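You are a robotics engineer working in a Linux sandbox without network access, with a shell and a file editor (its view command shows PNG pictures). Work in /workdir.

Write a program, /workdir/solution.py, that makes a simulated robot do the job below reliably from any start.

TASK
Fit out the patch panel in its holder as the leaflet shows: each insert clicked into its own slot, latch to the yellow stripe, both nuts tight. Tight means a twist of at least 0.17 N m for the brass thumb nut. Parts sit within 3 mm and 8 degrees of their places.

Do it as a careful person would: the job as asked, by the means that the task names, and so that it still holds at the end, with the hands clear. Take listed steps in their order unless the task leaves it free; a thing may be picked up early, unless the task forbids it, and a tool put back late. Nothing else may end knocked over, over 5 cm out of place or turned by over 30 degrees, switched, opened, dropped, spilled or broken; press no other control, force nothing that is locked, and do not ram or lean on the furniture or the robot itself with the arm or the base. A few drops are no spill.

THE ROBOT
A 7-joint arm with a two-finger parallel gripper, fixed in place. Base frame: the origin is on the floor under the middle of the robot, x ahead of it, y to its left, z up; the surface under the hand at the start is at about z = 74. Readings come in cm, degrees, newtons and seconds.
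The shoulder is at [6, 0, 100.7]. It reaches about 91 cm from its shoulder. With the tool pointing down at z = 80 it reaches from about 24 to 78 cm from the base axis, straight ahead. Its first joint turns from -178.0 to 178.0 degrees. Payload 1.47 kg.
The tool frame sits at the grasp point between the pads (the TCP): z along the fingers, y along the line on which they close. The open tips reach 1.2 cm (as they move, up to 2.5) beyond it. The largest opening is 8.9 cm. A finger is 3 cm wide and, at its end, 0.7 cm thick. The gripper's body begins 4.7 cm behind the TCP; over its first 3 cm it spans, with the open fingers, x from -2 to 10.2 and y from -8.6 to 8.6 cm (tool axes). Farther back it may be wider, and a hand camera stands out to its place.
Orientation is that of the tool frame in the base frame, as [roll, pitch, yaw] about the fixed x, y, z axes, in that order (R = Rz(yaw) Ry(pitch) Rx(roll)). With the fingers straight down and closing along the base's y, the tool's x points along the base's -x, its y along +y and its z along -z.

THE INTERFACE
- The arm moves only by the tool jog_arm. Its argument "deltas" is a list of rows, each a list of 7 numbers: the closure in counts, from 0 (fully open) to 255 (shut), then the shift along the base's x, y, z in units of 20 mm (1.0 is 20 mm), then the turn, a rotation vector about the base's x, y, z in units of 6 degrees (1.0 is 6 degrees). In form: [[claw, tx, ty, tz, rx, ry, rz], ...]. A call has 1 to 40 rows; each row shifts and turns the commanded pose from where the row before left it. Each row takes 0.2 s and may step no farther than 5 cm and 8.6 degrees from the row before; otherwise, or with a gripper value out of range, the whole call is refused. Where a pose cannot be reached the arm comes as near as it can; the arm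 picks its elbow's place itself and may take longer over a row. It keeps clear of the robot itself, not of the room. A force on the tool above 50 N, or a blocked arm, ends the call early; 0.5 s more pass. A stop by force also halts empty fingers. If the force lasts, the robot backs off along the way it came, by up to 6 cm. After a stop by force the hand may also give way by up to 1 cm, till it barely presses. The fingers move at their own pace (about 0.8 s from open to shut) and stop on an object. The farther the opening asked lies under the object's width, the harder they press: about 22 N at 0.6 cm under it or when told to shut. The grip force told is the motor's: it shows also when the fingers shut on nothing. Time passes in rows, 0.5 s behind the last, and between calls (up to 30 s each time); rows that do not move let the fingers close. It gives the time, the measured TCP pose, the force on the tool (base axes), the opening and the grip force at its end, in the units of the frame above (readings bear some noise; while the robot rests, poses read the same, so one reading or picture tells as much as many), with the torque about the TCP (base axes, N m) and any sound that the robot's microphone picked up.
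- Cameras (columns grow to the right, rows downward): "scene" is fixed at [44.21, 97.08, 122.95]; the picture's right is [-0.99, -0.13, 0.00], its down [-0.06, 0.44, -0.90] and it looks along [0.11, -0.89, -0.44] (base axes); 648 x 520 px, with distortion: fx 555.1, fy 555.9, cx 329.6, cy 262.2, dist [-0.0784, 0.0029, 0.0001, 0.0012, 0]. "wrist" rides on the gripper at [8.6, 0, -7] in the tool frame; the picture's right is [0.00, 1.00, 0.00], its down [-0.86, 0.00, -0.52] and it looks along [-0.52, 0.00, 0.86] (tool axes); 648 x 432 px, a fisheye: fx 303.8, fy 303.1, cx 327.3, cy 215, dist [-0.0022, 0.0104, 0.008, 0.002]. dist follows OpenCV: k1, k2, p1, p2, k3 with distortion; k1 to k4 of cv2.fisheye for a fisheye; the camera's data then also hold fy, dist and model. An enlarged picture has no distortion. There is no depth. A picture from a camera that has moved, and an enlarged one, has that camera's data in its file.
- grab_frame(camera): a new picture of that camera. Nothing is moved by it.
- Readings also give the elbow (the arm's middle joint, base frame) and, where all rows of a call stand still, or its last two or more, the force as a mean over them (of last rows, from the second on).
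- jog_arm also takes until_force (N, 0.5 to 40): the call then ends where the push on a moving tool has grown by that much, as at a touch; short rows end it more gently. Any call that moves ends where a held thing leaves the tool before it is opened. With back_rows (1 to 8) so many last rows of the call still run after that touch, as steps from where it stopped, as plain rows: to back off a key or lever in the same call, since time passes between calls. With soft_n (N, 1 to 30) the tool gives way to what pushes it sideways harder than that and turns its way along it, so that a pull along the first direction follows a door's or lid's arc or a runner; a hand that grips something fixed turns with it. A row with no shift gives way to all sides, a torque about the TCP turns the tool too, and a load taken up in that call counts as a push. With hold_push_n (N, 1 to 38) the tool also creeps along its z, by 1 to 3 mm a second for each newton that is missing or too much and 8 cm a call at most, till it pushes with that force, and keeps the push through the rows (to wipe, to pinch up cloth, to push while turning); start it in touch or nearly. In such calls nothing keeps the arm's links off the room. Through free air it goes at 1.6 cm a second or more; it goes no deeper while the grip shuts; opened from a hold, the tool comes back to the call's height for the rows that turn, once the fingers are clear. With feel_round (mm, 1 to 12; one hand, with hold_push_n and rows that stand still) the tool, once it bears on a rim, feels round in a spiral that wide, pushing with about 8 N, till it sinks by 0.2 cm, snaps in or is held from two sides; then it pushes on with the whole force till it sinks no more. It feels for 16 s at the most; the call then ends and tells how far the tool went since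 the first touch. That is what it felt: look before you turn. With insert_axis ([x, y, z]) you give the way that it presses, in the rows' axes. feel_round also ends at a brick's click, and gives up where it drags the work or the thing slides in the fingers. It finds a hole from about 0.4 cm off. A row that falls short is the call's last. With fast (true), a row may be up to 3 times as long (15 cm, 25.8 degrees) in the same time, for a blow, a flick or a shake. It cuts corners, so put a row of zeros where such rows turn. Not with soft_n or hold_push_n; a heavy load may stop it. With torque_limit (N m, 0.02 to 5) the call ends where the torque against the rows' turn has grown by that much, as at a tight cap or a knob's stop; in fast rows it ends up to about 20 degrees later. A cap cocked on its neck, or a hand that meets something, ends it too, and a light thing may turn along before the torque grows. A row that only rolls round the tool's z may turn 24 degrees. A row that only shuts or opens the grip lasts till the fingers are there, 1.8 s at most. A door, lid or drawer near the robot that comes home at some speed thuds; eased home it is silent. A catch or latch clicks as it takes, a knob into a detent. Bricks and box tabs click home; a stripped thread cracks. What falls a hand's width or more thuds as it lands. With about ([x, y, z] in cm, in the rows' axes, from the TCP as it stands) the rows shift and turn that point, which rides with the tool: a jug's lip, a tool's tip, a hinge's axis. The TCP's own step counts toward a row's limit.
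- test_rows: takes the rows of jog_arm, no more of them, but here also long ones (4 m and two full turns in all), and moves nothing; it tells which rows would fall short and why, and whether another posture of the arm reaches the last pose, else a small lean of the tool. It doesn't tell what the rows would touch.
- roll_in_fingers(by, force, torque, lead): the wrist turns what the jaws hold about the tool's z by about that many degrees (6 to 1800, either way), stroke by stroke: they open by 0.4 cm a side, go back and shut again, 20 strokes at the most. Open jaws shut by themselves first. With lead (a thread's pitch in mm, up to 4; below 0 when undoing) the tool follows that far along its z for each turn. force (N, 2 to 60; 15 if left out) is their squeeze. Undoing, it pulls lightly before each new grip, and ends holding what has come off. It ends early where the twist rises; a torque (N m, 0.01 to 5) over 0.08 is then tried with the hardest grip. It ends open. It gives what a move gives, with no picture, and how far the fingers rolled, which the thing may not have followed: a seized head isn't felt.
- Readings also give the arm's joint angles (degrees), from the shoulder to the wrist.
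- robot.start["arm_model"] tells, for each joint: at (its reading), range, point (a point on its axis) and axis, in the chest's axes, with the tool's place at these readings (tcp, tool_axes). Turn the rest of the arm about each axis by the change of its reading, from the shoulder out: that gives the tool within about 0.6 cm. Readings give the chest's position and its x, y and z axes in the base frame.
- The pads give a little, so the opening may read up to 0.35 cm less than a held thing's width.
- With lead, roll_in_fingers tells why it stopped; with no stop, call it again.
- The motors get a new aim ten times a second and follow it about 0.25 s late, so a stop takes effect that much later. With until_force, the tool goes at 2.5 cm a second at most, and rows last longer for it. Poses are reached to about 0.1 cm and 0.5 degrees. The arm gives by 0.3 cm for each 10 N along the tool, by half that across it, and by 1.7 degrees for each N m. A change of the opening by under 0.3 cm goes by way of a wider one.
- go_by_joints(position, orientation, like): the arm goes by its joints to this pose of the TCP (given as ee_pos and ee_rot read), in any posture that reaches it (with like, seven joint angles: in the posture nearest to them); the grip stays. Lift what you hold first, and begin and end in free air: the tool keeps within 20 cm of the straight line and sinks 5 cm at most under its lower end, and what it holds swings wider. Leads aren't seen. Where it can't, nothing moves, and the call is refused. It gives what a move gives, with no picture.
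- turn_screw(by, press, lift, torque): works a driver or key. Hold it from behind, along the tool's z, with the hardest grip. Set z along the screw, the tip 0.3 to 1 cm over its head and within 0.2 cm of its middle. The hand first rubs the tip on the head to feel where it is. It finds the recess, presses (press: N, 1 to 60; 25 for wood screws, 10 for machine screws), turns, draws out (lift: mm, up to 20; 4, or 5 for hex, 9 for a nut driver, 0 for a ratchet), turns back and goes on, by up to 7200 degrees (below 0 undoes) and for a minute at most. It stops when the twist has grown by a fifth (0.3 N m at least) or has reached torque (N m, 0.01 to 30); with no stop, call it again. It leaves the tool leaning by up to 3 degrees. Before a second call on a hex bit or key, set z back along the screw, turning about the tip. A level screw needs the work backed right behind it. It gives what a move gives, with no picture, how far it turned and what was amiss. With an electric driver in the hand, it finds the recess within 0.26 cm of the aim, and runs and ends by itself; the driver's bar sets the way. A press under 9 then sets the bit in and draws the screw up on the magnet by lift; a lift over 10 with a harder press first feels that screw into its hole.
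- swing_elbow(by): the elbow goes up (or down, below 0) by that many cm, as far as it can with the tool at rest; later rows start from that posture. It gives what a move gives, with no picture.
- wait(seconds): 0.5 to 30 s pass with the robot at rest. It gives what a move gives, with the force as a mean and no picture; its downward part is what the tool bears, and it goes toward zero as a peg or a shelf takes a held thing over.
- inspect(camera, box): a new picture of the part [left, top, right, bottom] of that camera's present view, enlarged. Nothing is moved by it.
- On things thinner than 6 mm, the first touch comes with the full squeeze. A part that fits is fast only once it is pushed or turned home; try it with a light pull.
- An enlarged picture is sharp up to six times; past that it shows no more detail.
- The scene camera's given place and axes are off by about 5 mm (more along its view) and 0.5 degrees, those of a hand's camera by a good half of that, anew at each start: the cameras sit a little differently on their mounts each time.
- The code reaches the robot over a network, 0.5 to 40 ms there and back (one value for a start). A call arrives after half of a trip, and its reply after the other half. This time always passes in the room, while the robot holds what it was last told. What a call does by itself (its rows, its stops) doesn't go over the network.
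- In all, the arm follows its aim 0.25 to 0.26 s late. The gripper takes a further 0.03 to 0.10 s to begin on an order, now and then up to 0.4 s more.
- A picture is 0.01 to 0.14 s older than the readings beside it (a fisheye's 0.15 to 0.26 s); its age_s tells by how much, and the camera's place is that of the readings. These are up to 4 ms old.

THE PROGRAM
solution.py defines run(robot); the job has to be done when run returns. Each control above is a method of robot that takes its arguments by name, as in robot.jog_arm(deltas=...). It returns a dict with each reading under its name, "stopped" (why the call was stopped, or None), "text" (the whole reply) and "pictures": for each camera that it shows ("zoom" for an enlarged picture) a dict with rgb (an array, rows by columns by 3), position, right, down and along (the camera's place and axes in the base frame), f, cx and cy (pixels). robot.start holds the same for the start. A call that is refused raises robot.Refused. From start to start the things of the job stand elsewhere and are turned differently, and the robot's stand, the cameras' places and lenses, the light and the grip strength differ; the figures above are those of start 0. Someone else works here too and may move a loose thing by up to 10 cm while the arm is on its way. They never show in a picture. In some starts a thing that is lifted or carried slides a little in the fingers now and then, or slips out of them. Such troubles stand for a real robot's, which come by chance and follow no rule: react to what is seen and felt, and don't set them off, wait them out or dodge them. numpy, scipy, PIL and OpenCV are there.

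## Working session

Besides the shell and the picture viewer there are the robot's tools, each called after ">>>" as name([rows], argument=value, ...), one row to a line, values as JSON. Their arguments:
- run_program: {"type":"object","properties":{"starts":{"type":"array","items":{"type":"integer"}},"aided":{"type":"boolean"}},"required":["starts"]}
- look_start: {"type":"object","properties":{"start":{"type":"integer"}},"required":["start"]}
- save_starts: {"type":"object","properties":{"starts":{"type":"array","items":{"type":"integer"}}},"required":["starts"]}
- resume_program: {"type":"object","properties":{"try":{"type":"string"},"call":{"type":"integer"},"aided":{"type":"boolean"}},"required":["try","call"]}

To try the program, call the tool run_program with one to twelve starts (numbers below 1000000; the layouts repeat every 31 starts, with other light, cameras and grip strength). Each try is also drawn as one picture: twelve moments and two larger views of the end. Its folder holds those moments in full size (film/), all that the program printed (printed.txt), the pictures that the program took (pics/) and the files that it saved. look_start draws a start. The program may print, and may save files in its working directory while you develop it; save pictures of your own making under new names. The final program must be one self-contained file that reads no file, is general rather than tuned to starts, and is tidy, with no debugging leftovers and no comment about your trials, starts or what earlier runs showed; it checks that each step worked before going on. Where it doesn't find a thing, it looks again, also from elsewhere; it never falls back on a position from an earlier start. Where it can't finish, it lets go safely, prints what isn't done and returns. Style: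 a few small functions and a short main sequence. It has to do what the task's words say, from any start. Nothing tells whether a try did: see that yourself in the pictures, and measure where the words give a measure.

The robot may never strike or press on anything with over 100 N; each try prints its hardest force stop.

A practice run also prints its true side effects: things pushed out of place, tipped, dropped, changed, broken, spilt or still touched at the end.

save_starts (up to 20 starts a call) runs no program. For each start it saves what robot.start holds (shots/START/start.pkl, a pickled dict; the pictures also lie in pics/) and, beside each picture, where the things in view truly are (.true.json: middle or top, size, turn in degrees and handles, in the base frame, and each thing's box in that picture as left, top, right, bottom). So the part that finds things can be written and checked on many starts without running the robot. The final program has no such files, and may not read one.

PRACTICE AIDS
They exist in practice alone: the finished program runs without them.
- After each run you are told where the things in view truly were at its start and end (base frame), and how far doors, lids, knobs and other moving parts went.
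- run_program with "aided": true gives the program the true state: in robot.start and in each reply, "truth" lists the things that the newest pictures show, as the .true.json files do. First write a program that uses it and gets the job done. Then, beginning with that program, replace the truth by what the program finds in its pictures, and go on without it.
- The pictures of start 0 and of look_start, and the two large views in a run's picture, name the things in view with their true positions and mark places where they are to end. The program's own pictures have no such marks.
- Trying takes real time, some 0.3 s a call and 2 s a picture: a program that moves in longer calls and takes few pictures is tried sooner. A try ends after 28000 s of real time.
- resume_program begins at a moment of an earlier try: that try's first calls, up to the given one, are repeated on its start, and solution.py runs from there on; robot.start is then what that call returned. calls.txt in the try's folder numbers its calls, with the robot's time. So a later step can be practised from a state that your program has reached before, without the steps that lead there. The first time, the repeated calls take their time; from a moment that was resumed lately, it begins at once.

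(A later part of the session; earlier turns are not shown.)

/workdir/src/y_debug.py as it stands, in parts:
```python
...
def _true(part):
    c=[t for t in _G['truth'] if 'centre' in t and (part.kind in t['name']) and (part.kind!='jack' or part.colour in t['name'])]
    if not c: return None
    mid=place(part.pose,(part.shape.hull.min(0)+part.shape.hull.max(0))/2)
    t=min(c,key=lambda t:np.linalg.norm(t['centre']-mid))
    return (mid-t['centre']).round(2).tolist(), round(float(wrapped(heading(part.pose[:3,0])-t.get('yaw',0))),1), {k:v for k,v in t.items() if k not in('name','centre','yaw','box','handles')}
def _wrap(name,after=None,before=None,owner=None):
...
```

```bash
cd /workdir; ls runs/015_start1 | head -8; du -sh runs/015_start1; df -h . | tail -1; cut -c1-230 runs/015_start1/log.txt | head -120
```

```text
calls.log
calls.txt
film
film.png
log.txt
pics
printed.txt
solution.py
76M	runs/015_start1
/dev/vda        252G  2.6G   79G   4% /
  17    35 panel [72.55, 11.04, 76.27] -90.02 mount [-0.2, 0.15, 0.46] [0.28, 0.1, 0.31]
  29    51   sees [('red jack', [-26.1, 4.5], 0.67, 9), ('blue jack', [-11.2, 7.9], 0.54, 3), ('nut', [-21.5, -5.9], 0.79, 0), ('bar', [-4.7, -18.8], 0.86, 0), ('blank', [-13.6, -8.1], 0.72, 0), ('blank', [-3.5, 7.4], 0.5, 1)]
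  29    51   sees [('blank', [-13.7, -8.1], 0.62, 1), ('bar', [-4.6, -18.8], 0.91, 0), ('nut', [-21.5, -6.0], 0.78, 0), ('spacer', [-25.9, -15.4], 0.75, 0)]
  29    51   sees [('blank', [-6.3, -8.6], 0.5, 1), ('blank', [-13.7, -8.1], 0.65, 3), ('orange jack', [2.0, -9.8], 0.5, 15), ('yellow jack', [4.8, -22.1], 0.43, 1), ('green jack', [7.5, -7.4], 0.49, 16), ('bar', [-4.7, -18.7], 0.
  29    51   sees [('blank', [-3.4, 7.5], 0.64, 1), ('blue jack', [-11.2, 8.0], 0.49, 16), ('green jack', [7.5, -7.4], 0.49, 7), ('orange jack', [2.0, -9.8], 0.67, 1), ('blank', [-13.7, -7.9], 0.64, 8), ('bar', [-4.7, -18.8], 0.96
  29    51   sees [('spacer', [18.2, -8.5], 0.85, 0), ('nut', [17.3, 9.5], 0.77, 0), ('green jack', [7.5, -7.4], 0.6, 2)]
  29    51   sees [('yellow jack', [4.8, -22.1], 0.57, 11), ('spacer', [18.2, -8.5], 0.66, 0)]
  29    51 STEP red jack -1.25
  32    88   sees [('red jack', [-26.1, 4.5], 0.68, 1)]
  32    88  close look red jack cost 10.7 moves [-0.04, -0.0, 0.0] ([0.06, 0.05, 0.12], 0.3, {'size': [1.7, 2.3, 3.3], 'tilt': 0, 'foot_top_z': [74.0, 77.3]})
  36    96  holds red jack 1.67 of 1.7 [-1.04, -0.0, 3.14] twist 28.7
  41   107  set down [-18.0, -15.1]
  44   112   sees [('red jack', [-18.0, -15.1], 0.72, 1)]
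  44   112  close look red jack cost 0.5 fits [0.04, 0.01, 0.0] ([0.06, -0.03, 0.12], -0.3, {'size': [1.7, 2.3, 3.3], 'tilt': 0, 'foot_top_z': [74.0, 77.3]})
  49   122  holds red jack 2.29 of 2.27 [0.03, -0.09, 3.98] twist 125.7
  51   129  in hand [0.03, -0.09, 3.98] [-0.0, 0.0, -180.0] ([0.07, -0.01, 0.06], -0.2, {'size': [1.7, 2.3, 3.3], 'tilt': 0, 'foot_top_z': [79.1, 82.5]})
  52   129  panel moved [-0.02, -0.04, 0.0] 0.03 20
  60   137  over True [0.0, -0.04, 1.27]
  61   140   press (-0.7, 12) True [0.06, 0.02, 0.02] [-0.5, 0.1, 0.8] snap
  63   142 STEP yellow jack -6.25
  66   146   sees [('yellow jack', [4.9, -22.1], 0.67, 0)]
  66   146  close look yellow jack cost 0.2 fits [-0.06, -0.1, 0.0] ([0.01, -0.1, 0.12], 0.1, {'size': [1.7, 2.3, 3.3], 'tilt': 0, 'foot_top_z': [74.0, 77.3]})
  72   154  holds yellow jack 2.28 of 2.27 [-0.05, -0.09, 3.85] twist -83.3
  74   158  in hand [-0.05, -0.09, 3.85] [0.0, -0.0, -180.0] ([0.0, -0.13, 0.04], 0.2, {'size': [1.7, 2.3, 3.3], 'tilt': 0, 'foot_top_z': [79.1, 82.4]})
  75   158  panel moved [0.04, 0.03, 0.0] 0.03 21
  80   163  over True [0.05, 0.03, 1.24]
  81   166   press (-0.7, 12) True [0.07, 0.05, 0.69] [-0.5, -0.7, 0.0] 
  82   168   FELT [-1.82, -0.46, 3.68] snap
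  84   170 STEP blue jack -8.75
  87   176   sees [('blue jack', [-11.2, 7.9], 0.67, 4)]
  87   176  close look blue jack cost 10.9 moves [-0.05, -0.02, 0.0] ([0.04, 0.05, 0.12], -1.2, {'size': [1.7, 2.3, 3.3], 'tilt': 0, 'foot_top_z': [74.0, 77.3]})
  91   183  holds blue jack 1.72 of 1.7 [-1.2, -0.0, 3.08] twist -67.2
  96   197  set down [-11.9, -15.1]
  99   203   sees [('blue jack', [-11.9, -15.0], 0.72, 3)]
  99   203  close look blue jack cost 0.5 fits [0.11, 0.0, -0.02] ([0.03, 0.04, 0.12], -0.7, {'size': [1.7, 2.3, 3.3], 'tilt': 0, 'foot_top_z': [74.0, 77.3]})
 103   210  holds blue jack 2.29 of 2.27 [0.04, -0.09, 3.94] twist 113.7
 105   216  in hand [0.04, -0.09, 3.94] [-0.0, -0.0, -180.0] ([0.03, 0.01, 0.13], 0.0, {'size': [1.7, 2.3, 3.3], 'tilt': 0, 'foot_top_z': [79.1, 82.4]})
 106   216  panel moved [-0.04, 0.05, 0.0] -0.03 16
 114   225  over True [0.05, 0.05, 1.29]
 115   228   press (-0.7, 12) True [-0.03, -0.02, 0.02] [-0.8, -0.7, 0.7] snap
 117   229 STEP orange jack 8.75
 120   234   sees [('orange jack', [2.1, -9.9], 0.66, 4)]
 120   234  close look orange jack cost 0.4 fits [-0.07, -0.03, 0.0] ([-0.05, -0.05, 0.12], -0.2, {'size': [1.7, 2.3, 3.3], 'tilt': 0, 'foot_top_z': [74.0, 77.3]})
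 126   248  holds orange jack 2.26 of 2.27 [-0.01, 0.09, 3.92] twist -14.3
 128   254  in hand [-0.01, 0.09, 3.92] [0.0, 0.0, -0.0] ([0.04, 0.07, 0.09], 0.2, {'size': [1.7, 2.3, 3.3], 'tilt': 0, 'foot_top_z': [79.2, 82.5]})
 129   254  panel moved [0.11, 0.04, 0.0] -0.02 18
 134   259  over True [0.06, -0.1, 1.19]
 135   262   press (-0.7, 12) True [-0.06, -0.07, 0.01] [0.9, 0.7, 1.4] snap
 137   264 STEP white jack 3.75
 140   269   sees [('white jack', [2.4, 7.9], 0.55, 10), ('white jack', [-1.7, 7.5], 0.46, 13)]
 140   269  close look white jack cost 9.4 moves [-0.05, 0.06, 0.0] ([-0.0, 0.03, 0.12], -0.9, {'size': [1.7, 2.3, 3.3], 'tilt': 0, 'foot_top_z': [74.0, 77.3]})
 143   281   sees [('white jack', [2.5, 7.9], 0.68, 34), ('blank', [-3.5, 7.3], 0.48, 2)]
 143   281  close look white jack cost 11.3 moves [0.03, -0.03, 0.0] ([0.03, 0.01, 0.12], -0.2, {'size': [1.7, 2.3, 3.3], 'tilt': 0, 'foot_top_z': [74.0, 77.3]})
 146   302   sees [('white jack', [2.5, 7.9], 0.62, 2)]
 146   302  close look white jack cost 12.4 moves [-0.06, -0.03, 0.0] ([-0.03, -0.03, 0.12], -0.4, {'size': [1.7, 2.3, 3.3], 'tilt': 0, 'foot_top_z': [74.0, 77.3]})
 152   314  holds white jack 1.7 of 1.7 [-0.92, 0.0, 3.19] twist -75.0
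 157   327  set down [-0.1, -9.0]
 160   333   sees [('white jack', [-0.1, -8.9], 0.56, 14), ('bar', [-4.7, -18.9], 0.56, 0)]
 160   333  close look white jack cost 0.6 fits [0.09, 0.02, 0.06] ([0.06, 0.06, 0.12], -0.4, {'size': [1.7, 2.3, 3.3], 'tilt': 0, 'foot_top_z': [74.0, 77.3]})
 166   344  holds white jack 2.29 of 2.27 [0.08, -0.08, 3.9] twist 90.2
 168   350  in hand [0.08, -0.08, 3.9] [0.0, -0.0, -180.0] ([-0.02, 0.05, 0.03], -0.4, {'size': [1.7, 2.3, 3.3], 'tilt': 1, 'foot_top_z': [79.2, 82.6]})
 169   350  panel moved [-0.01, -0.07, 0.0] -0.02 16
 174   356  over True [0.0, -0.03, 1.23]
 175   359   press (-0.7, 12) True [-0.0, -0.02, -0.01] [0.2, -0.8, 1.2] snap
 177   362 STEP green jack 1.25
 180   366   sees [('green jack', [7.5, -7.5], 0.67, 10)]
 180   366  close look green jack cost 0.2 fits [-0.07, -0.07, 0.0] ([0.03, -0.07, 0.12], -0.1, {'size': [1.7, 2.3, 3.3], 'tilt': 0, 'foot_top_z': [74.0, 77.3]})
 186   375  holds green jack 2.29 of 2.27 [-0.02, 0.08, 3.98] twist -104.9
 188   382  in hand [-0.02, 0.08, 3.98] [0.0, -0.0, 0.0] ([0.03, 0.03, 0.12], 0.1, {'size': [1.7, 2.3, 3.3], 'tilt': 1, 'foot_top_z': [79.3, 82.6]})
 189   382  panel moved [-0.03, 0.05, 0.0] -0.06 16
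 194   388  over True [0.0, 0.05, 1.3]
 195   390   press (-0.7, 12) True [0.02, -0.0, 0.77] [-1.1, 0.2, 1.3] 
 196   393   FELT [-2.31, 0.56, 5.42] snap
 198   394 STEP blank -3.75
 201   399   sees [('blank', [-13.7, -8.0], 0.63, 3)]
 201   399  close look blank cost 0.1 fits [-0.02, -0.06, 0.0] ([0.1, -0.04, 0.12], 0.1, {'size': [1.7, 2.3, 2.5], 'tilt': 0, 'foot_top_z': [74.0, 76.5]})
 206   413  holds blank 1.18 of 1.2 [-0.04, 0.0, 3.87] twist 107.6
 208   416  in hand [-0.04, 0.0, 3.87] [0.0, 0.0, -0.0] ([-0.04, -0.06, 0.07], -0.1, {'size': [1.7, 2.3, 2.5], 'tilt': 0, 'foot_top_z': [79.3, 81.8]})
 209   416  panel moved [0.04, -0.09, 0.0] 0.06 18
 215   422  over True [-0.08, 0.02, 1.25]
 216   425   press (-0.7, 12) True [-0.07, 0.12, 0.75] [-0.6, 0.2, 0.3] 
 217   428   FELT [-2.94, -1.23, 5.7] snap
 219   430 STEP blank 6.25
 221   439   sees [('blank', [-3.5, 7.5], 0.65, 2)]
 224   449   sees [('blank', [-3.6, 7.5], 0.6, 2)]
 224   449  close look blank cost 9.7 moves [-0.02, 0.03, 0.0] ([0.03, 0.07, 0.12], 1.4, {'size': [1.7, 2.3, 2.5], 'tilt': 0, 'foot_top_z': [74.0, 76.5]})
 230   458  holds blank 1.68 of 1.7 [-0.55, 0.0, 3.16] twist -44.2
 235   469  set down [0.1, -8.9]
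 238   474   sees [('blank', [0.1, -8.9], 0.64, 6), ('blank', [-5.7, -9.8], 0.5, 1)]
 238   474  close look blank cost 0.6 fits [0.02, -0.0, -0.0] ([0.04, -0.01, 0.12], -0.3, {'size': [1.7, 2.3, 2.5], 'tilt': 0, 'foot_top_z': [74.0, 76.5]})
 244   489  holds blank 1.21 of 1.2 [0.02, 0.0, 3.86] twist 89.9
 246   492  in hand [0.02, 0.0, 3.86] [0.0, -0.0, -0.0] ([-0.04, -0.01, 0.13], -0.2, {'size': [1.7, 2.3, 2.5], 'tilt': 0, 'foot_top_z': [79.1, 81.6]})
 247   492  panel moved [-0.1, 0.12, 0.0] -0.02 8
 254   499  over True [0.03, 0.03, 1.21]
 255   501   press (-0.7, 12) True [-0.02, 0.03, 0.79] [-1.5, -0.1, 0.0] 
 256   506   FELT [-3.97, -0.22, 6.3] snap
 258   508 STEP spacer -11.3
 261   513   sees [('spacer', [-25.9, -15.4], 0.62, 0), ('white jack', [-28.5, -19.6], 0.53, 2), ('white jack', [-29.8, -14.4], 0.57, 20)]
 261   513  close look spacer cost 0.0 fits [0.06, -0.03, 0.0] ([0.11, -0.05, 0.07], 118.2, {'size': [1.4, 1.4, 3.6], 'tilt': 0, 'foot_top_z': [74.0, 77.6]})
 264   523   sees [('spacer', [18.3, -8.6], 0.61, 0)]
 264   523  close look spacer cost 0.0 fits [-0.01, -0.09, 0.0] ([0.04, -0.04, 0.07], 155.9, {'size': [1.4, 1.4, 3.6], 'tilt': 0, 'foot_top_z': [74.0, 77.6]})
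 270   532  holds spacer 1.4 of 1.4 [0.06, 0.0, 4.55] twist 81.3
 272   535  in hand [0.06, 0.0, 4.55] [-0.0, 0.0, -0.0] ([0.02, -0.06, 0.03], 6.7, {'size': [1.4, 1.4, 3.6], 'tilt': 0, 'foot_top_z': [82.9, 86.5]})
 273   535  panel moved [0.01, -0.09, 0.0] 0.19 15
 279   541  over True [-0.03, -0.02, 6.13]
 280   543   press (5.2, 4) False [-0.06, -0.1, 5.15] [0.3, -1.1, 0.3] snap
 281   545   press (0.9, 6) False [-0.06, -0.09, 0.98] [1.0, -2.4, 0.9] snap
 282   548   press (-0.5, 4) True [-0.07, -0.11, -0.02] [0.3, -1.6, 0.6] snap
 284   549 STEP spacer 11.3
 287   553   sees [('spacer', [-25.9, -15.3], 0.67, 0), ('white jack', [-30.6, -17.5], 0.48, 10), ('blank', [-31.0, -11.4], 0.53, 2)]
 287   553  close look spacer cost 0.4 fits [0.0, -0.04, 0.0] ([0.11, -0.09, 0.07], 131.6, {'size': [1.4, 1.4, 3.6], 'tilt': 0, 'foot_top_z': [74.0, 77.6]})
 291   565  holds spacer 1.39 of 1.4 [-0.03, 0.0, 4.54] twist 109.7
 293   569  in hand [-0.03, 0.0, 4.54] [-0.0, -0.0, 0.0] ([0.01, -0.11, -0.0], 57.4, {'size': [1.4, 1.4, 3.6], 'tilt': 1, 'foot_top_z': [82.7, 86.4]})
 294   569  panel moved [0.02, -0.01, 0.0] -0.07 6
 298   573  over True [-0.0, -0.03, 6.15]
 299   575   press (5.2, 4) False [-0.0, -0.0, 5.17] [0.1, 0.3, -0.3] snap
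 300   577   press (0.9, 6) False [-0.02, -0.04, 0.89] [0.5, -0.6, 0.5] snap
 301   579   press (-0.5, 4) True [-0.05, -0.04, -0.02] [-0.5, -0.9, 0.0] snap
 303   581 STEP bar -11.3
 306   586   sees [('bar', [-4.7, -18.8], 0.89, 0)]
```

View /workdir/runs/015_start1/film.png

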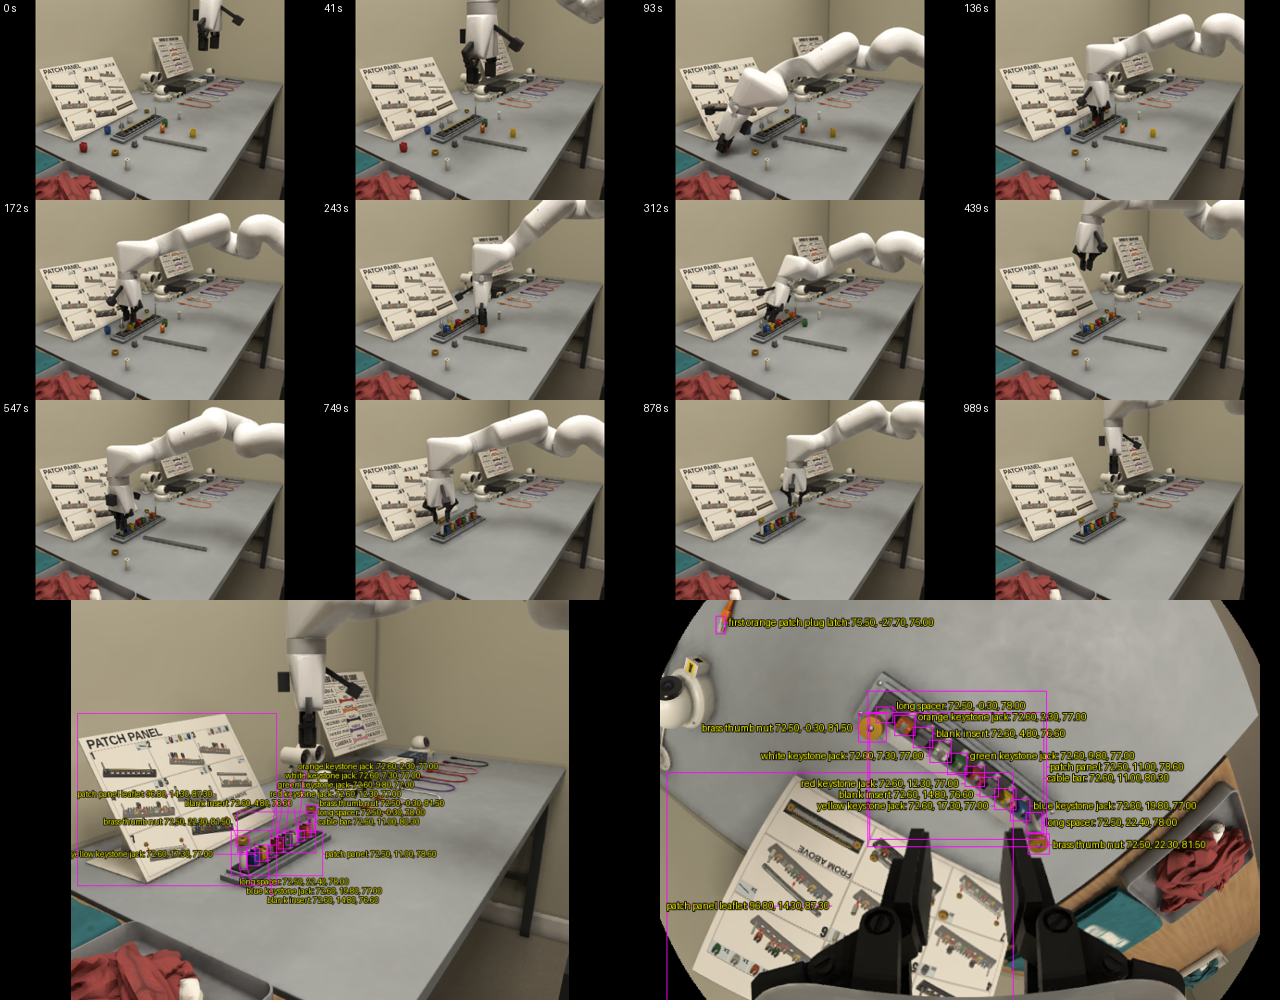

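```bash
cd /workdir && sed -i "s/{k:v for k,v in t.items() if k not in('name','centre','yaw','box','handles')}/'tilt',t.get('tilt')/" src/y_debug.py; f(){ sed -E "s/\{'size': \[[^]]*\], 'tilt': ([0-9]+), 'foot_top_z': (\[[^]]*\])\}/t\1 \2/" | cut -c1-170; }; tail -n +121 runs/015_start1/log.txt | f; echo; grep -n "" runs/015_start1/calls.log | awk -F: '{ $1=""; print }' | awk '$1>=330 && $1<=345 || $1>=405 && $1<=450' | sed -E "s/jog_arm //; s/rot=\[[^]]*\]//" | cut -c1-190
```

```text
 306   586  close look bar cost 0.5 fits [0.01, -0.0, 0.0] ([0.08, -0.01, 0.07], -179.6, t0 [74.0, 75.0])
 312   594  holds bar 1.4 of 1.4 [8.87, 0.0, 2.73] twist 8.1
 314   598  in hand [8.87, 0.0, 2.73] [0.0, -0.0, -180.0] ([0.04, 0.09, 0.02], 179.7, t1 [82.7, 83.9])
 315   598  panel moved [-0.1, -0.03, 0.0] 0.06 18
 320   603  over True [-0.04, 0.0, 2.57]
 321   605   press (1.6, 4) False [-0.07, -0.03, 1.63] [-0.1, 0.6, -1.2] snap
 322   606   press (0.9, 6) False [0.04, -0.04, 0.91] [0.7, -0.5, -0.4] snap
 323   608   press (-0.5, 4) True [-0.05, 0.07, -0.02] [0.3, 0.4, -0.4] snap
 325   610 STEP nut -11.3
 328   614   sees [('nut', [-21.4, -5.9], 0.8, 0)]
 328   614  close look nut cost 0.0 fits [-0.03, 0.01, 0.0] ([0.07, 0.05, 0.07], -169.3, t0 [74.0, 75.4])
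 334   623  holds nut 2.34 of 2.4 [0.11, 0.0, 2.7] twist -77.3
 336   625  in hand [0.11, 0.0, 2.7] [-0.0, 0.0, -0.0] ([-0.03, 0.05, 0.08], -78.7, t0 [82.7, 84.1])
 337   625  panel moved [-0.01, 0.04, 0.0] 0.06 20
 342   630  over True [-0.03, 0.01, 1.46]
 343   632   press (0.6, 4) False [-0.04, 0.06, 0.59] [0.9, -0.1, 0.2] snap
 344   633   press (0.9, 6) False [-0.06, 0.06, 0.87] [-0.3, -0.6, -0.4] snap
 345   635   press (-0.5, 4) True [-0.03, 0.04, 0.56] [1.7, 0.6, 0.2] snap
 437   771  tight 0.22 0.1
 439   774 STEP nut 11.3
 442   779   sees [('nut', [17.4, 9.4], 0.77, 0)]
 442   779  close look nut cost 9.4 moves [-0.04, 0.02, 0.0] ([0.05, 0.07, 0.07], -47.2, t0 [74.0, 75.4])
 447   787  holds nut 2.31 of 2.4 [-0.47, -0.0, 3.08] twist -32.0
 452   798  set down [20.9, -5.9]
 455   802   sees [('nut', [20.9, -5.9], 0.71, 0)]
 455   802  close look nut cost 0.0 fits [0.03, -0.0, -0.0] ([0.04, 0.02, 0.07], -83.0, t0 [74.0, 75.4])
 458   808  holds nut 2.37 of 2.4 [0.01, 0.0, 2.75] twist -85.8
 460   810  in hand [0.01, 0.0, 2.75] [-0.0, 0.0, -0.0] ([-0.04, 0.05, 0.01], -52.3, t1 [82.7, 84.2])
 461   810  panel moved [0.12, -0.08, 0.0] -0.16 15
 466   815  over True [-0.02, -0.06, 1.57]
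 467   817   press (0.6, 4) True [-0.05, -0.13, 0.98] [0.5, 0.7, -0.3] snap
 468   834   FELT [-1.68, 1.01, 7.29] snap
 469   835   press (0.9, 6) False [-0.03, 0.01, 0.3] [1.9, 0.3, -0.1] snap
 470   836   press (-0.5, 4) True [-0.03, 0.02, 0.3] [3.2, 1.5, 0.5] snap
 568   980  tight 0.21 -0.27

 330 618.8 rows=6 {'until_force'  5} pos=[66.4, 32.55, 76.87]  F=[0.6, 0.0, -0.1] Tz=[-0.03, -0.01, 0.01] w=3.32 J7=-76.8  
 331 619.7 rows=2 {'until_force'  5} pos=[66.62, 32.56, 76.76]  F=[0.5, -0.1, -0.3] Tz=[-0.01, 0.02, 0.0] w=3.32 J7=-77.2  
 332 620.6 rows=2 {'until_force'  5} pos=[66.56, 32.67, 76.87]  F=[0.2, 0.0, -0.1] Tz=[-0.01, -0.02, 0.01] w=3.32 J7=-77.1  
 333 621.5 rows=2 {'until_force'  5} pos=[66.57, 32.43, 76.76]  F=[-0.2, -0.7, 0.2] Tz=[-0.01, -0.03, -0.04] w=3.32 J7=-77.3  
 334 622.6 rows=1 {} pos=[66.58, 32.43, 76.77]  F=[0.41, -0.14, -0.11] Tz=[0.03, 0.0, 0.0] w=2.34 J7=-77.3  
 335 625.4 rows=11 {} pos=[72.57, 22.24, 85.48]  F=[0.24, 0.05, -0.5] Tz=[0.01, 0.03, 0.01] w=2.34 J7=-68.3  
 336 625.4 inspect rows=0 {'box'  [257, 203, 407, 353]} pos=None rot=None F=None Tz=None w=None J7=0  
 337 625.4 inspect rows=0 {'box'  [186, 99, 470, 383]} pos=None rot=None F=None Tz=None w=None J7=0  
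 338 626.4 rows=2 {'until_force'  6} pos=[72.48, 22.32, 85.59]  F=[0.0, -0.3, 0.1] Tz=[0.03, -0.05, 0.03] w=2.34 J7=-68.2  
 339 627.4 rows=2 {'until_force'  4} pos=[72.52, 22.32, 85.22]  F=[0.1, 0.5, -0.3] Tz=[0.0, 0.01, 0.03] w=2.34 J7=-67.7  
 340 628.3 rows=2 {'until_force'  4} pos=[72.56, 22.34, 85.06]  F=[0.3, 0.1, -0.8] Tz=[0.0, 0.01, -0.03] w=2.34 J7=-68.2  
 341 629.6 rows=2 {'until_force'  4} pos=[72.49, 22.36, 85.27]  F=[0.2, -0.3, -0.4] Tz=[-0.01, 0.02, 0.02] w=2.34 J7=-68.1  
 342 630.5 rows=2 {'until_force'  4} pos=[72.48, 22.3, 85.03]  F=[-0.8, -0.4, -1.2] Tz=[-0.02, -0.01, -0.01] w=2.34 J7=-67.4  
 343 632.2 rows=6 {'until_force'  4} pos=[72.43, 22.28, 84.16]  F=[0.9, -0.1, 0.2] Tz=[0.02, -0.02, 0.0] w=2.34 J7=-67.3  
 344 633.3 rows=2 {'until_force'  6} pos=[72.43, 22.27, 84.44]  F=[-0.3, -0.6, -0.4] Tz=[0.01, 0.0, 0.01] w=2.34 J7=-67.3  
 345 634.8 rows=8 {'until_force'  4} pos=[72.45, 22.3, 84.13]  F=[1.7, 0.6, 0.2] Tz=[-0.02, -0.02, -0.03] w=2.34 J7=-67.3  stopped in row 5  the force on the tool changed by as much as was a
 405 729.1 rows=12 {'torque_limit'  0.12} pos=[72.37, 22.31, 83.49]  F=[1.1, 0.2, -1.0] Tz=[-0.04, 0.01, -0.06] w=2.33 J7=-29.0  stopped in row 6  the torque grew by the amount asked; the co
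 406 731.2 rows=4 {} pos=[72.35, 22.3, 83.53]  F=[0.71, -0.3, -0.07] Tz=[0.03, -0.01, 0.08] w=2.33 J7=-26.7  
 407 732.5 rows=4 {} pos=[72.38, 22.36, 83.54]  F=[0.76, -0.9, -0.34] Tz=[-0.01, 0.0, 0.14] w=2.33 J7=-23.7  
 408 733.8 rows=4 {} pos=[72.4, 22.35, 83.55]  F=[0.82, -0.34, -0.19] Tz=[0.02, -0.01, 0.1] w=2.33 J7=-20.8  
 409 735.1 rows=4 {} pos=[72.38, 22.33, 83.6]  F=[0.69, -0.16, -0.24] Tz=[-0.01, -0.01, 0.12] w=2.33 J7=-18.3  
 410 736.4 rows=4 {} pos=[72.39, 22.33, 83.6]  F=[0.17, -0.17, -0.52] Tz=[0.0, 0.06, 0.14] w=2.38 J7=-15.3  
 411 737.7 rows=4 {} pos=[72.35, 22.31, 83.59]  F=[0.32, 0.0, -0.58] Tz=[0.03, 0.03, 0.12] w=2.38 J7=-12.4  
 412 739.1 rows=4 {} pos=[72.36, 22.31, 83.58]  F=[0.57, -0.01, -0.5] Tz=[-0.01, 0.0, 0.19] w=2.38 J7=-9.8  
 413 740.4 rows=4 {} pos=[72.38, 22.31, 83.58]  F=[0.38, 0.16, -0.51] Tz=[0.06, 0.04, 0.14] w=2.38 J7=-7.1  
 414 741.7 rows=4 {} pos=[72.36, 22.34, 83.56]  F=[0.37, 0.0, -0.33] Tz=[0.08, 0.02, 0.06] w=2.38 J7=-3.7  
 415 743.0 rows=4 {} pos=[72.38, 22.35, 83.56]  F=[0.36, 0.24, -0.55] Tz=[0.02, -0.01, 0.11] w=2.38 J7=-1.1  
 416 744.3 rows=4 {} pos=[72.36, 22.37, 83.49]  F=[0.23, 0.8, 0.01] Tz=[0.1, 0.01, 0.05] w=2.34 J7=1.6  
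 417 745.6 rows=4 {} pos=[72.4, 22.31, 83.54]  F=[0.16, -0.35, -0.58] Tz=[0.1, 0.06, 0.06] w=2.34 J7=4.7  
 418 747.3 rows=1 {} pos=[72.4, 22.31, 83.54]  F=[0.02, -0.19, -0.87] Tz=[0.0, -0.02, -0.02] w=3.35 J7=4.7  
 419 749.2 rows=7 {} pos=[72.34, 22.31, 83.43]  F=[-0.8, -0.1, 0.3] Tz=[-0.02, -0.01, -0.03] w=3.35 J7=-118.0  
 420 750.1 rows=2 {'until_force'  6} pos=[72.4, 22.24, 83.61]  F=[0.3, 1.0, 0.3] Tz=[0.01, 0.0, 0.02] w=3.35 J7=-117.7  
 421 751.0 rows=2 {'until_force'  6} pos=[72.39, 22.42, 83.61]  F=[-0.6, 0.8, -0.3] Tz=[0.02, -0.01, 0.0] w=3.35 J7=-117.8  
 422 752.0 rows=2 {'until_force'  6} pos=[72.47, 22.34, 83.49]  F=[0.0, 1.0, 0.7] Tz=[0.0, 0.0, -0.02] w=3.35 J7=-118.1  
 423 752.9 rows=2 {'until_force'  6} pos=[72.39, 22.27, 83.58]  F=[1.3, 0.1, -0.2] Tz=[-0.01, -0.02, -0.01] w=3.35 J7=-117.6  
 424 753.8 rows=1 {} pos=[72.41, 22.31, 83.57]  F=[0.74, 0.44, -0.05] Tz=[0.01, 0.03, 0.02] w=2.39 J7=-117.7  
 425 754.5 rows=12 {'torque_limit'  0.12} pos=[72.39, 22.32, 83.48]  F=[-0.4, 1.2, -0.2] Tz=[-0.03, -0.03, 0.02] w=2.33 J7=-117.0  stopped in row 2  the torque grew by the amount asked; the 
 426 755.8 rows=4 {} pos=[72.42, 22.31, 83.48]  F=[0.76, 0.27, -0.02] Tz=[0.03, 0.02, 0.07] w=2.33 J7=-114.1  
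 427 757.1 rows=4 {} pos=[72.42, 22.32, 83.47]  F=[-0.04, 0.04, -0.18] Tz=[0.01, -0.01, 0.07] w=2.33 J7=-111.5  
 428 759.2 rows=4 {} pos=[72.44, 22.31, 83.52]  F=[0.53, 0.21, -0.18] Tz=[0.1, -0.03, 0.05] w=2.33 J7=-108.6  
 429 760.5 rows=4 {} pos=[72.37, 22.31, 83.57]  F=[0.97, -0.1, -0.86] Tz=[0.0, -0.03, 0.1] w=2.33 J7=-105.7  
 430 761.9 rows=4 {} pos=[72.41, 22.32, 83.55]  F=[0.96, 0.02, -0.41] Tz=[-0.03, -0.01, 0.16] w=2.33 J7=-103.0  
 431 763.2 rows=4 {} pos=[72.39, 22.32, 83.61]  F=[0.88, 1.17, -0.01] Tz=[0.02, -0.01, 0.22] w=2.37 J7=-100.4  
 432 764.5 rows=4 {} pos=[72.42, 22.31, 83.62]  F=[0.55, 0.6, 0.2] Tz=[0.01, -0.02, 0.13] w=2.37 J7=-97.4  
 433 765.8 rows=4 {} pos=[72.36, 22.29, 83.63]  F=[0.5, 1.98, -0.03] Tz=[0.04, -0.01, 0.14] w=2.37 J7=-94.6  
 434 767.1 rows=4 {} pos=[72.37, 22.27, 83.6]  F=[0.5, 0.55, 0.17] Tz=[0.06, 0.06, 0.13] w=2.4 J7=-91.8  
 435 768.4 rows=4 {} pos=[72.38, 22.33, 83.56]  F=[0.56, 1.26, -0.37] Tz=[0.0, 0.01, 0.14] w=2.4 J7=-89.0  
 436 769.7 rows=4 {} pos=[72.34, 22.28, 83.57]  F=[0.63, 0.51, 0.11] Tz=[0.01, -0.01, 0.08] w=2.4 J7=-85.9  
 437 771.1 rows=4 {} pos=[72.34, 22.29, 83.67]  F=[0.48, 0.25, -0.31] Tz=[-0.02, 0.01, 0.07] w=2.37 J7=-83.2  
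 438 772.7 rows=1 {} pos=[72.3, 22.29, 83.64]  F=[0.14, -0.06, -0.48] Tz=[-0.01, 0.01, 0.02] w=3.08 J7=-83.0  
 439 773.6 rows=1 {} pos=[72.27, 22.3, 84.51]  F=[0.7, -0.4, 1.0] Tz=[0.07, -0.01, 0.0] w=3.08 J7=-83.1  
 440 774.5 rows=1 {} pos=[72.22, 22.35, 84.52]  F=[0.09, -0.01, -0.25] Tz=[0.04, 0.0, -0.04] w=3.34 J7=-83.0  
 441 779.4 rows=22 {} pos=[81.99, -6.25, 81.02]  F=[-0.06, -0.05, 0.0] Tz=[0.0, 0.01, 0.02] w=3.34 J7=-30.0  
 442 779.4 inspect rows=0 {'box'  [239, 156, 421, 338]} pos=None rot=None F=None Tz=None w=None J7=0  
 443 782.2 rows=2 {} pos=[81.76, -6.36, 81.13]  F=[-0.4, 0.2, -1.4] Tz=[-0.02, -0.01, 0.02] w=3.34 J7=-31.6  
 444 784.5 rows=5 {'until_force'  5} pos=[81.8, -6.36, 77.26]  F=[-0.4, -0.1, -0.6] Tz=[0.01, -0.01, 0.0] w=3.34 J7=-32.1  
 445 785.4 rows=2 {'until_force'  5} pos=[81.78, -6.35, 77.16]  F=[-0.3, -0.1, -0.5] Tz=[0.04, 0.03, -0.02] w=3.34 J7=-32.0  
 446 786.4 rows=2 {'until_force'  5} pos=[81.79, -6.35, 77.17]  F=[0.4, -0.3, 0.2] Tz=[0.0, -0.01, 0.01] w=3.34 J7=-32.0  
 447 787.3 rows=1 {} pos=[81.79, -6.35, 77.17]  F=[0.61, -0.21, -0.04] Tz=[0.0, 0.0, 0.01] w=2.31 J7=-32.0  
 448 792.2 rows=20 {} pos=[66.59, -10.27, 81.38]  F=[0.0, -0.12, -0.8] Tz=[-0.01, 0.0, -0.01] w=2.31 J7=-103.4  
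 449 794.3 rows=5 {'until_force'  5} pos=[66.75, -10.16, 77.97]  F=[0.2, 0.8, -0.2] Tz=[-0.01, 0.04, 0.03] w=2.31 J7=-103.9  
 450 796.6 rows=10 {'until_force'  3} pos=[66.7, -10.07, 77.17]  F=[0.1, -0.2, -0.1] Tz=[0.01, 0.04, 0.0] w=2.31 J7=-104.0  stopped in row 9  the force on the tool changed by as much as was 
```

```bash
cd /workdir && f(){ sed -E "s/\{'size': \[[^]]*\], 'tilt': ([0-9]+), 'foot_top_z': (\[[^]]*\])\}/t\1 \2/" | cut -c1-150; }; grep -v "sees" runs/015_start2/log.txt | f | awk '/STEP red/,/STEP yellow/'; grep -v "sees" runs/015_start2/log.txt | f | awk '/STEP green/,/STEP blank/' | head -30;  grep -v "sees" runs/015_start2/log.txt | f | awk '/STEP nut/,0' | head -24
```

```text
  29    51 STEP red jack -1.25
  32    86  close look red jack cost 0.4 fits [-0.02, 0.07, 0.0] ([-0.21, 0.04, 0.11], 179.6, t0 [74.0, 77.3])
  36   116  holds red jack 2.28 of 2.27 [-0.0, 0.08, 3.97] twist -55.0
  38   122  in hand [-0.0, 0.08, 3.97] [0.0, -0.0, 0.0] ([0.04, 0.02, 0.02], 179.1, t0 [79.2, 82.5])
  39   122  panel moved [-0.0, -0.02, 0.0] -0.04 16
  43   126  over True [-0.04, 0.0, 1.26]
  44   128   press (-0.7, 12) True [-0.06, 0.04, 0.76] [1.1, -0.5, -0.4] 
  45   138   FELT [-0.95, -0.2, 7.62] 
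  46   140   press (-0.9, 12) True [0.0, 0.01, 0.48] [-0.9, -0.6, 0.7] 
  48   142  in hand [-0.0, 0.08, 3.97] [0.0, -0.0, 0.0] ([-0.01, -0.02, 0.03], -179.8, t1 [79.1, 82.5])
  49   142  panel moved [-0.04, 0.03, 0.0] -0.0 17
  57   150  over True [-0.01, -0.03, 1.25]
  58   152   press (-0.7, 12) True [-0.04, 0.02, 0.73] [-1.9, 0.2, 0.8] 
  59   161   FELT [-0.67, -0.88, 7.29] 
  61   163  in hand [-0.0, 0.08, 3.97] [0.0, -0.0, 0.0] ([-0.02, -0.04, -0.02], -180.0, t1 [79.2, 82.5])
  62   163  panel moved [0.04, -0.11, 0.0] -0.04 17
  69   170  over True [-0.03, 0.06, 1.26]
  70   172   press (-0.7, 12) True [0.0, 0.01, 0.54] [-0.6, -0.3, -0.2] 
  71   190   FELT [0.11, -0.44, 7.77] 
  72   191   press (-0.9, 12) True [-0.05, 0.0, 0.39] [-0.8, 0.0, 2.1] 
  72   191 RECOVER red jack 2.28
  78   203  set down [0.0, -14.9]
  78   203 STEP red jack -1.25
  81   206  close look red jack cost 0.0 fits [-0.08, -0.06, 0.08] ([-0.05, -0.06, 0.11], 0.5, t0 [74.0, 77.3])
  85   212  holds red jack 2.28 of 2.27 [-0.07, -0.08, 3.93] twist 112.5
  87   219  in hand [-0.07, -0.08, 3.93] [0.0, -0.0, -180.0] ([-0.02, 0.03, 0.07], -0.3, t0 [79.3, 82.6])
  88   219  panel moved [0.01, 0.07, 0.0] -0.0 17
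  96   227  over True [-0.04, -0.05, 1.18]
  97   230   press (-0.7, 12) True [-0.0, 0.03, 0.01] [1.1, -0.1, 1.2] snap
  99   231 STEP yellow jack -6.25
 189   372 STEP green jack 1.25
 192   376  close look green jack cost 0.1 fits [0.29, -0.54, 0.0] ([-0.26, 0.02, 0.11], -180.0, t0 [74.0, 77.3])
 197   388  holds green jack 2.28 of 2.27 [-0.01, -0.09, 3.98] twist 77.2
 199   395  in hand [-0.01, -0.09, 3.98] [0.0, -0.0, -180.0] ([0.02, -0.06, 0.05], 179.9, t0 [79.2, 82.5])
 200   395  panel moved [-0.02, 0.05, 0.0] 0.03 15
 203   398  over True [-0.02, -0.03, 1.28]
 204   400   press (-0.7, 12) True [-0.04, 0.06, 0.8] [0.0, 0.0, -0.8] 
 205   412   FELT [-2.24, 0.8, 7.8] 
 206   413   press (-0.9, 12) True [0.15, -0.0, 0.46] [-0.2, 0.4, 0.5] 
 208   415  in hand [-0.01, -0.09, 3.98] [0.0, -0.0, -180.0] ([0.04, -0.0, 0.07], -180.0, t1 [79.2, 82.5])
 209   415  panel moved [0.06, 0.06, 0.0] -0.04 15
 217   424  over True [-0.04, 0.05, 1.2]
 218   426   press (-0.7, 12) True [-0.02, 0.1, 0.82] [0.5, 0.0, -0.7] 
 219   437   FELT [-2.1, 0.73, 7.77] 
 220   439   press (-0.9, 12) True [0.15, -0.03, 0.45] [-1.2, -0.4, 1.6] 
 222   441  in hand [-0.01, -0.09, 3.98] [0.0, -0.0, -180.0] ([-0.04, -0.09, -0.01], -179.5, t2 [79.2, 82.6])
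 223   441  panel moved [-0.03, 0.01, 0.0] 0.01 15
 226   445  over True [-0.01, -0.01, 1.26]
 227   447   press (-0.7, 12) True [-0.0, 0.02, 0.78] [-0.6, -0.4, 0.8] 
 228   459   FELT [-2.36, 0.41, 7.72] 
 229   460   press (-0.9, 12) True [0.17, -0.04, 0.43] [0.1, 0.1, 0.6] 
 229   460 RECOVER green jack 2.28
 235   471  set down [3.0, -14.8]
 235   471 STEP green jack 1.25
 238   474  close look green jack cost 0.0 fits [-0.03, 0.11, 0.02] ([-0.05, 0.05, 0.11], -0.2, t0 [74.0, 77.3])
 244   483  holds green jack 2.29 of 2.27 [-0.06, 0.09, 3.95] twist -58.4
 246   489  in hand [-0.06, 0.09, 3.95] [0.0, 0.0, -0.0] ([0.01, -0.02, 0.08], -0.1, t0 [79.2, 82.5])
 247   489  panel moved [0.04, -0.02, 0.0] -0.07 15
 252   495  over True [0.01, 0.08, 1.33]
 253   498   press (-0.7, 12) True [-0.01, 0.09, 0.04] [-1.1, -0.6, 0.4] snap
 372   684 STEP nut -11.3
 375   689  close look nut cost 0.0 fits [0.08, 0.1, 0.0] ([-0.0, -0.01, 0.06], 136.6, t0 [74.0, 75.4])
 381   697  holds nut 2.32 of 2.4 [0.07, 0.0, 2.82] twist -66.4
 383   701  in hand [0.07, 0.0, 2.82] [-0.0, 0.0, -0.0] ([-0.07, 0.02, 0.0], 166.2, t0 [82.8, 84.3])
 384   701  panel moved [0.05, 0.02, 0.0] -0.09 22
 386   703  over True [0.02, -0.01, 1.6]
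 387   705   press (0.6, 4) False [0.0, 0.01, 0.57] [1.0, 1.0, 1.9] snap
 388   706   press (0.9, 6) False [0.0, 0.04, 0.58] [2.2, 3.0, -2.1] snap
 389   707   press (-0.5, 4) True [0.0, 0.01, 0.56] [1.3, 3.0, 0.2] snap
 499   867  tight 0.17 0.05
 499   867 RECOVER nut 2.41
 501   870 STEP nut -11.3
 504   874  close look nut cost 0.0 fits [-0.01, 0.09, 0.0] ([-0.06, 0.05, 0.06], -69.1, t0 [74.0, 75.4])
 508   881  holds nut 2.38 of 2.4 [0.0, 0.0, 2.71] twist -43.5
 510   884  in hand [0.0, 0.0, 2.71] [-0.0, 0.0, -0.0] ([-0.02, 0.05, 0.05], 36.1, t0 [82.7, 84.1])
 511   884  panel moved [0.0, -0.31, 0.0] 0.0 1
 517   889  over True [0.0, 0.01, 1.51]
 518   891   press (0.6, 4) False [0.02, 0.07, 0.64] [0.4, 0.9, 0.1] snap
 519   892   press (0.9, 6) False [0.02, 0.08, 0.86] [0.4, -0.2, -0.3] snap
 520   894   press (-0.5, 4) False [-0.03, 0.11, -0.32] [0.1, 0.0, -0.4] snap
 682  1141  tight 0.0 -0.22
 682  1141 RECOVER nut 0.0
 683  1142 STEP nut -11.3
 690  1210  close look nut cost 15.2 moves [0.07, 0.04, 0.0] ([0.1, -0.05, -0.44], 92.9, t148 [74.0, 76.5])
```

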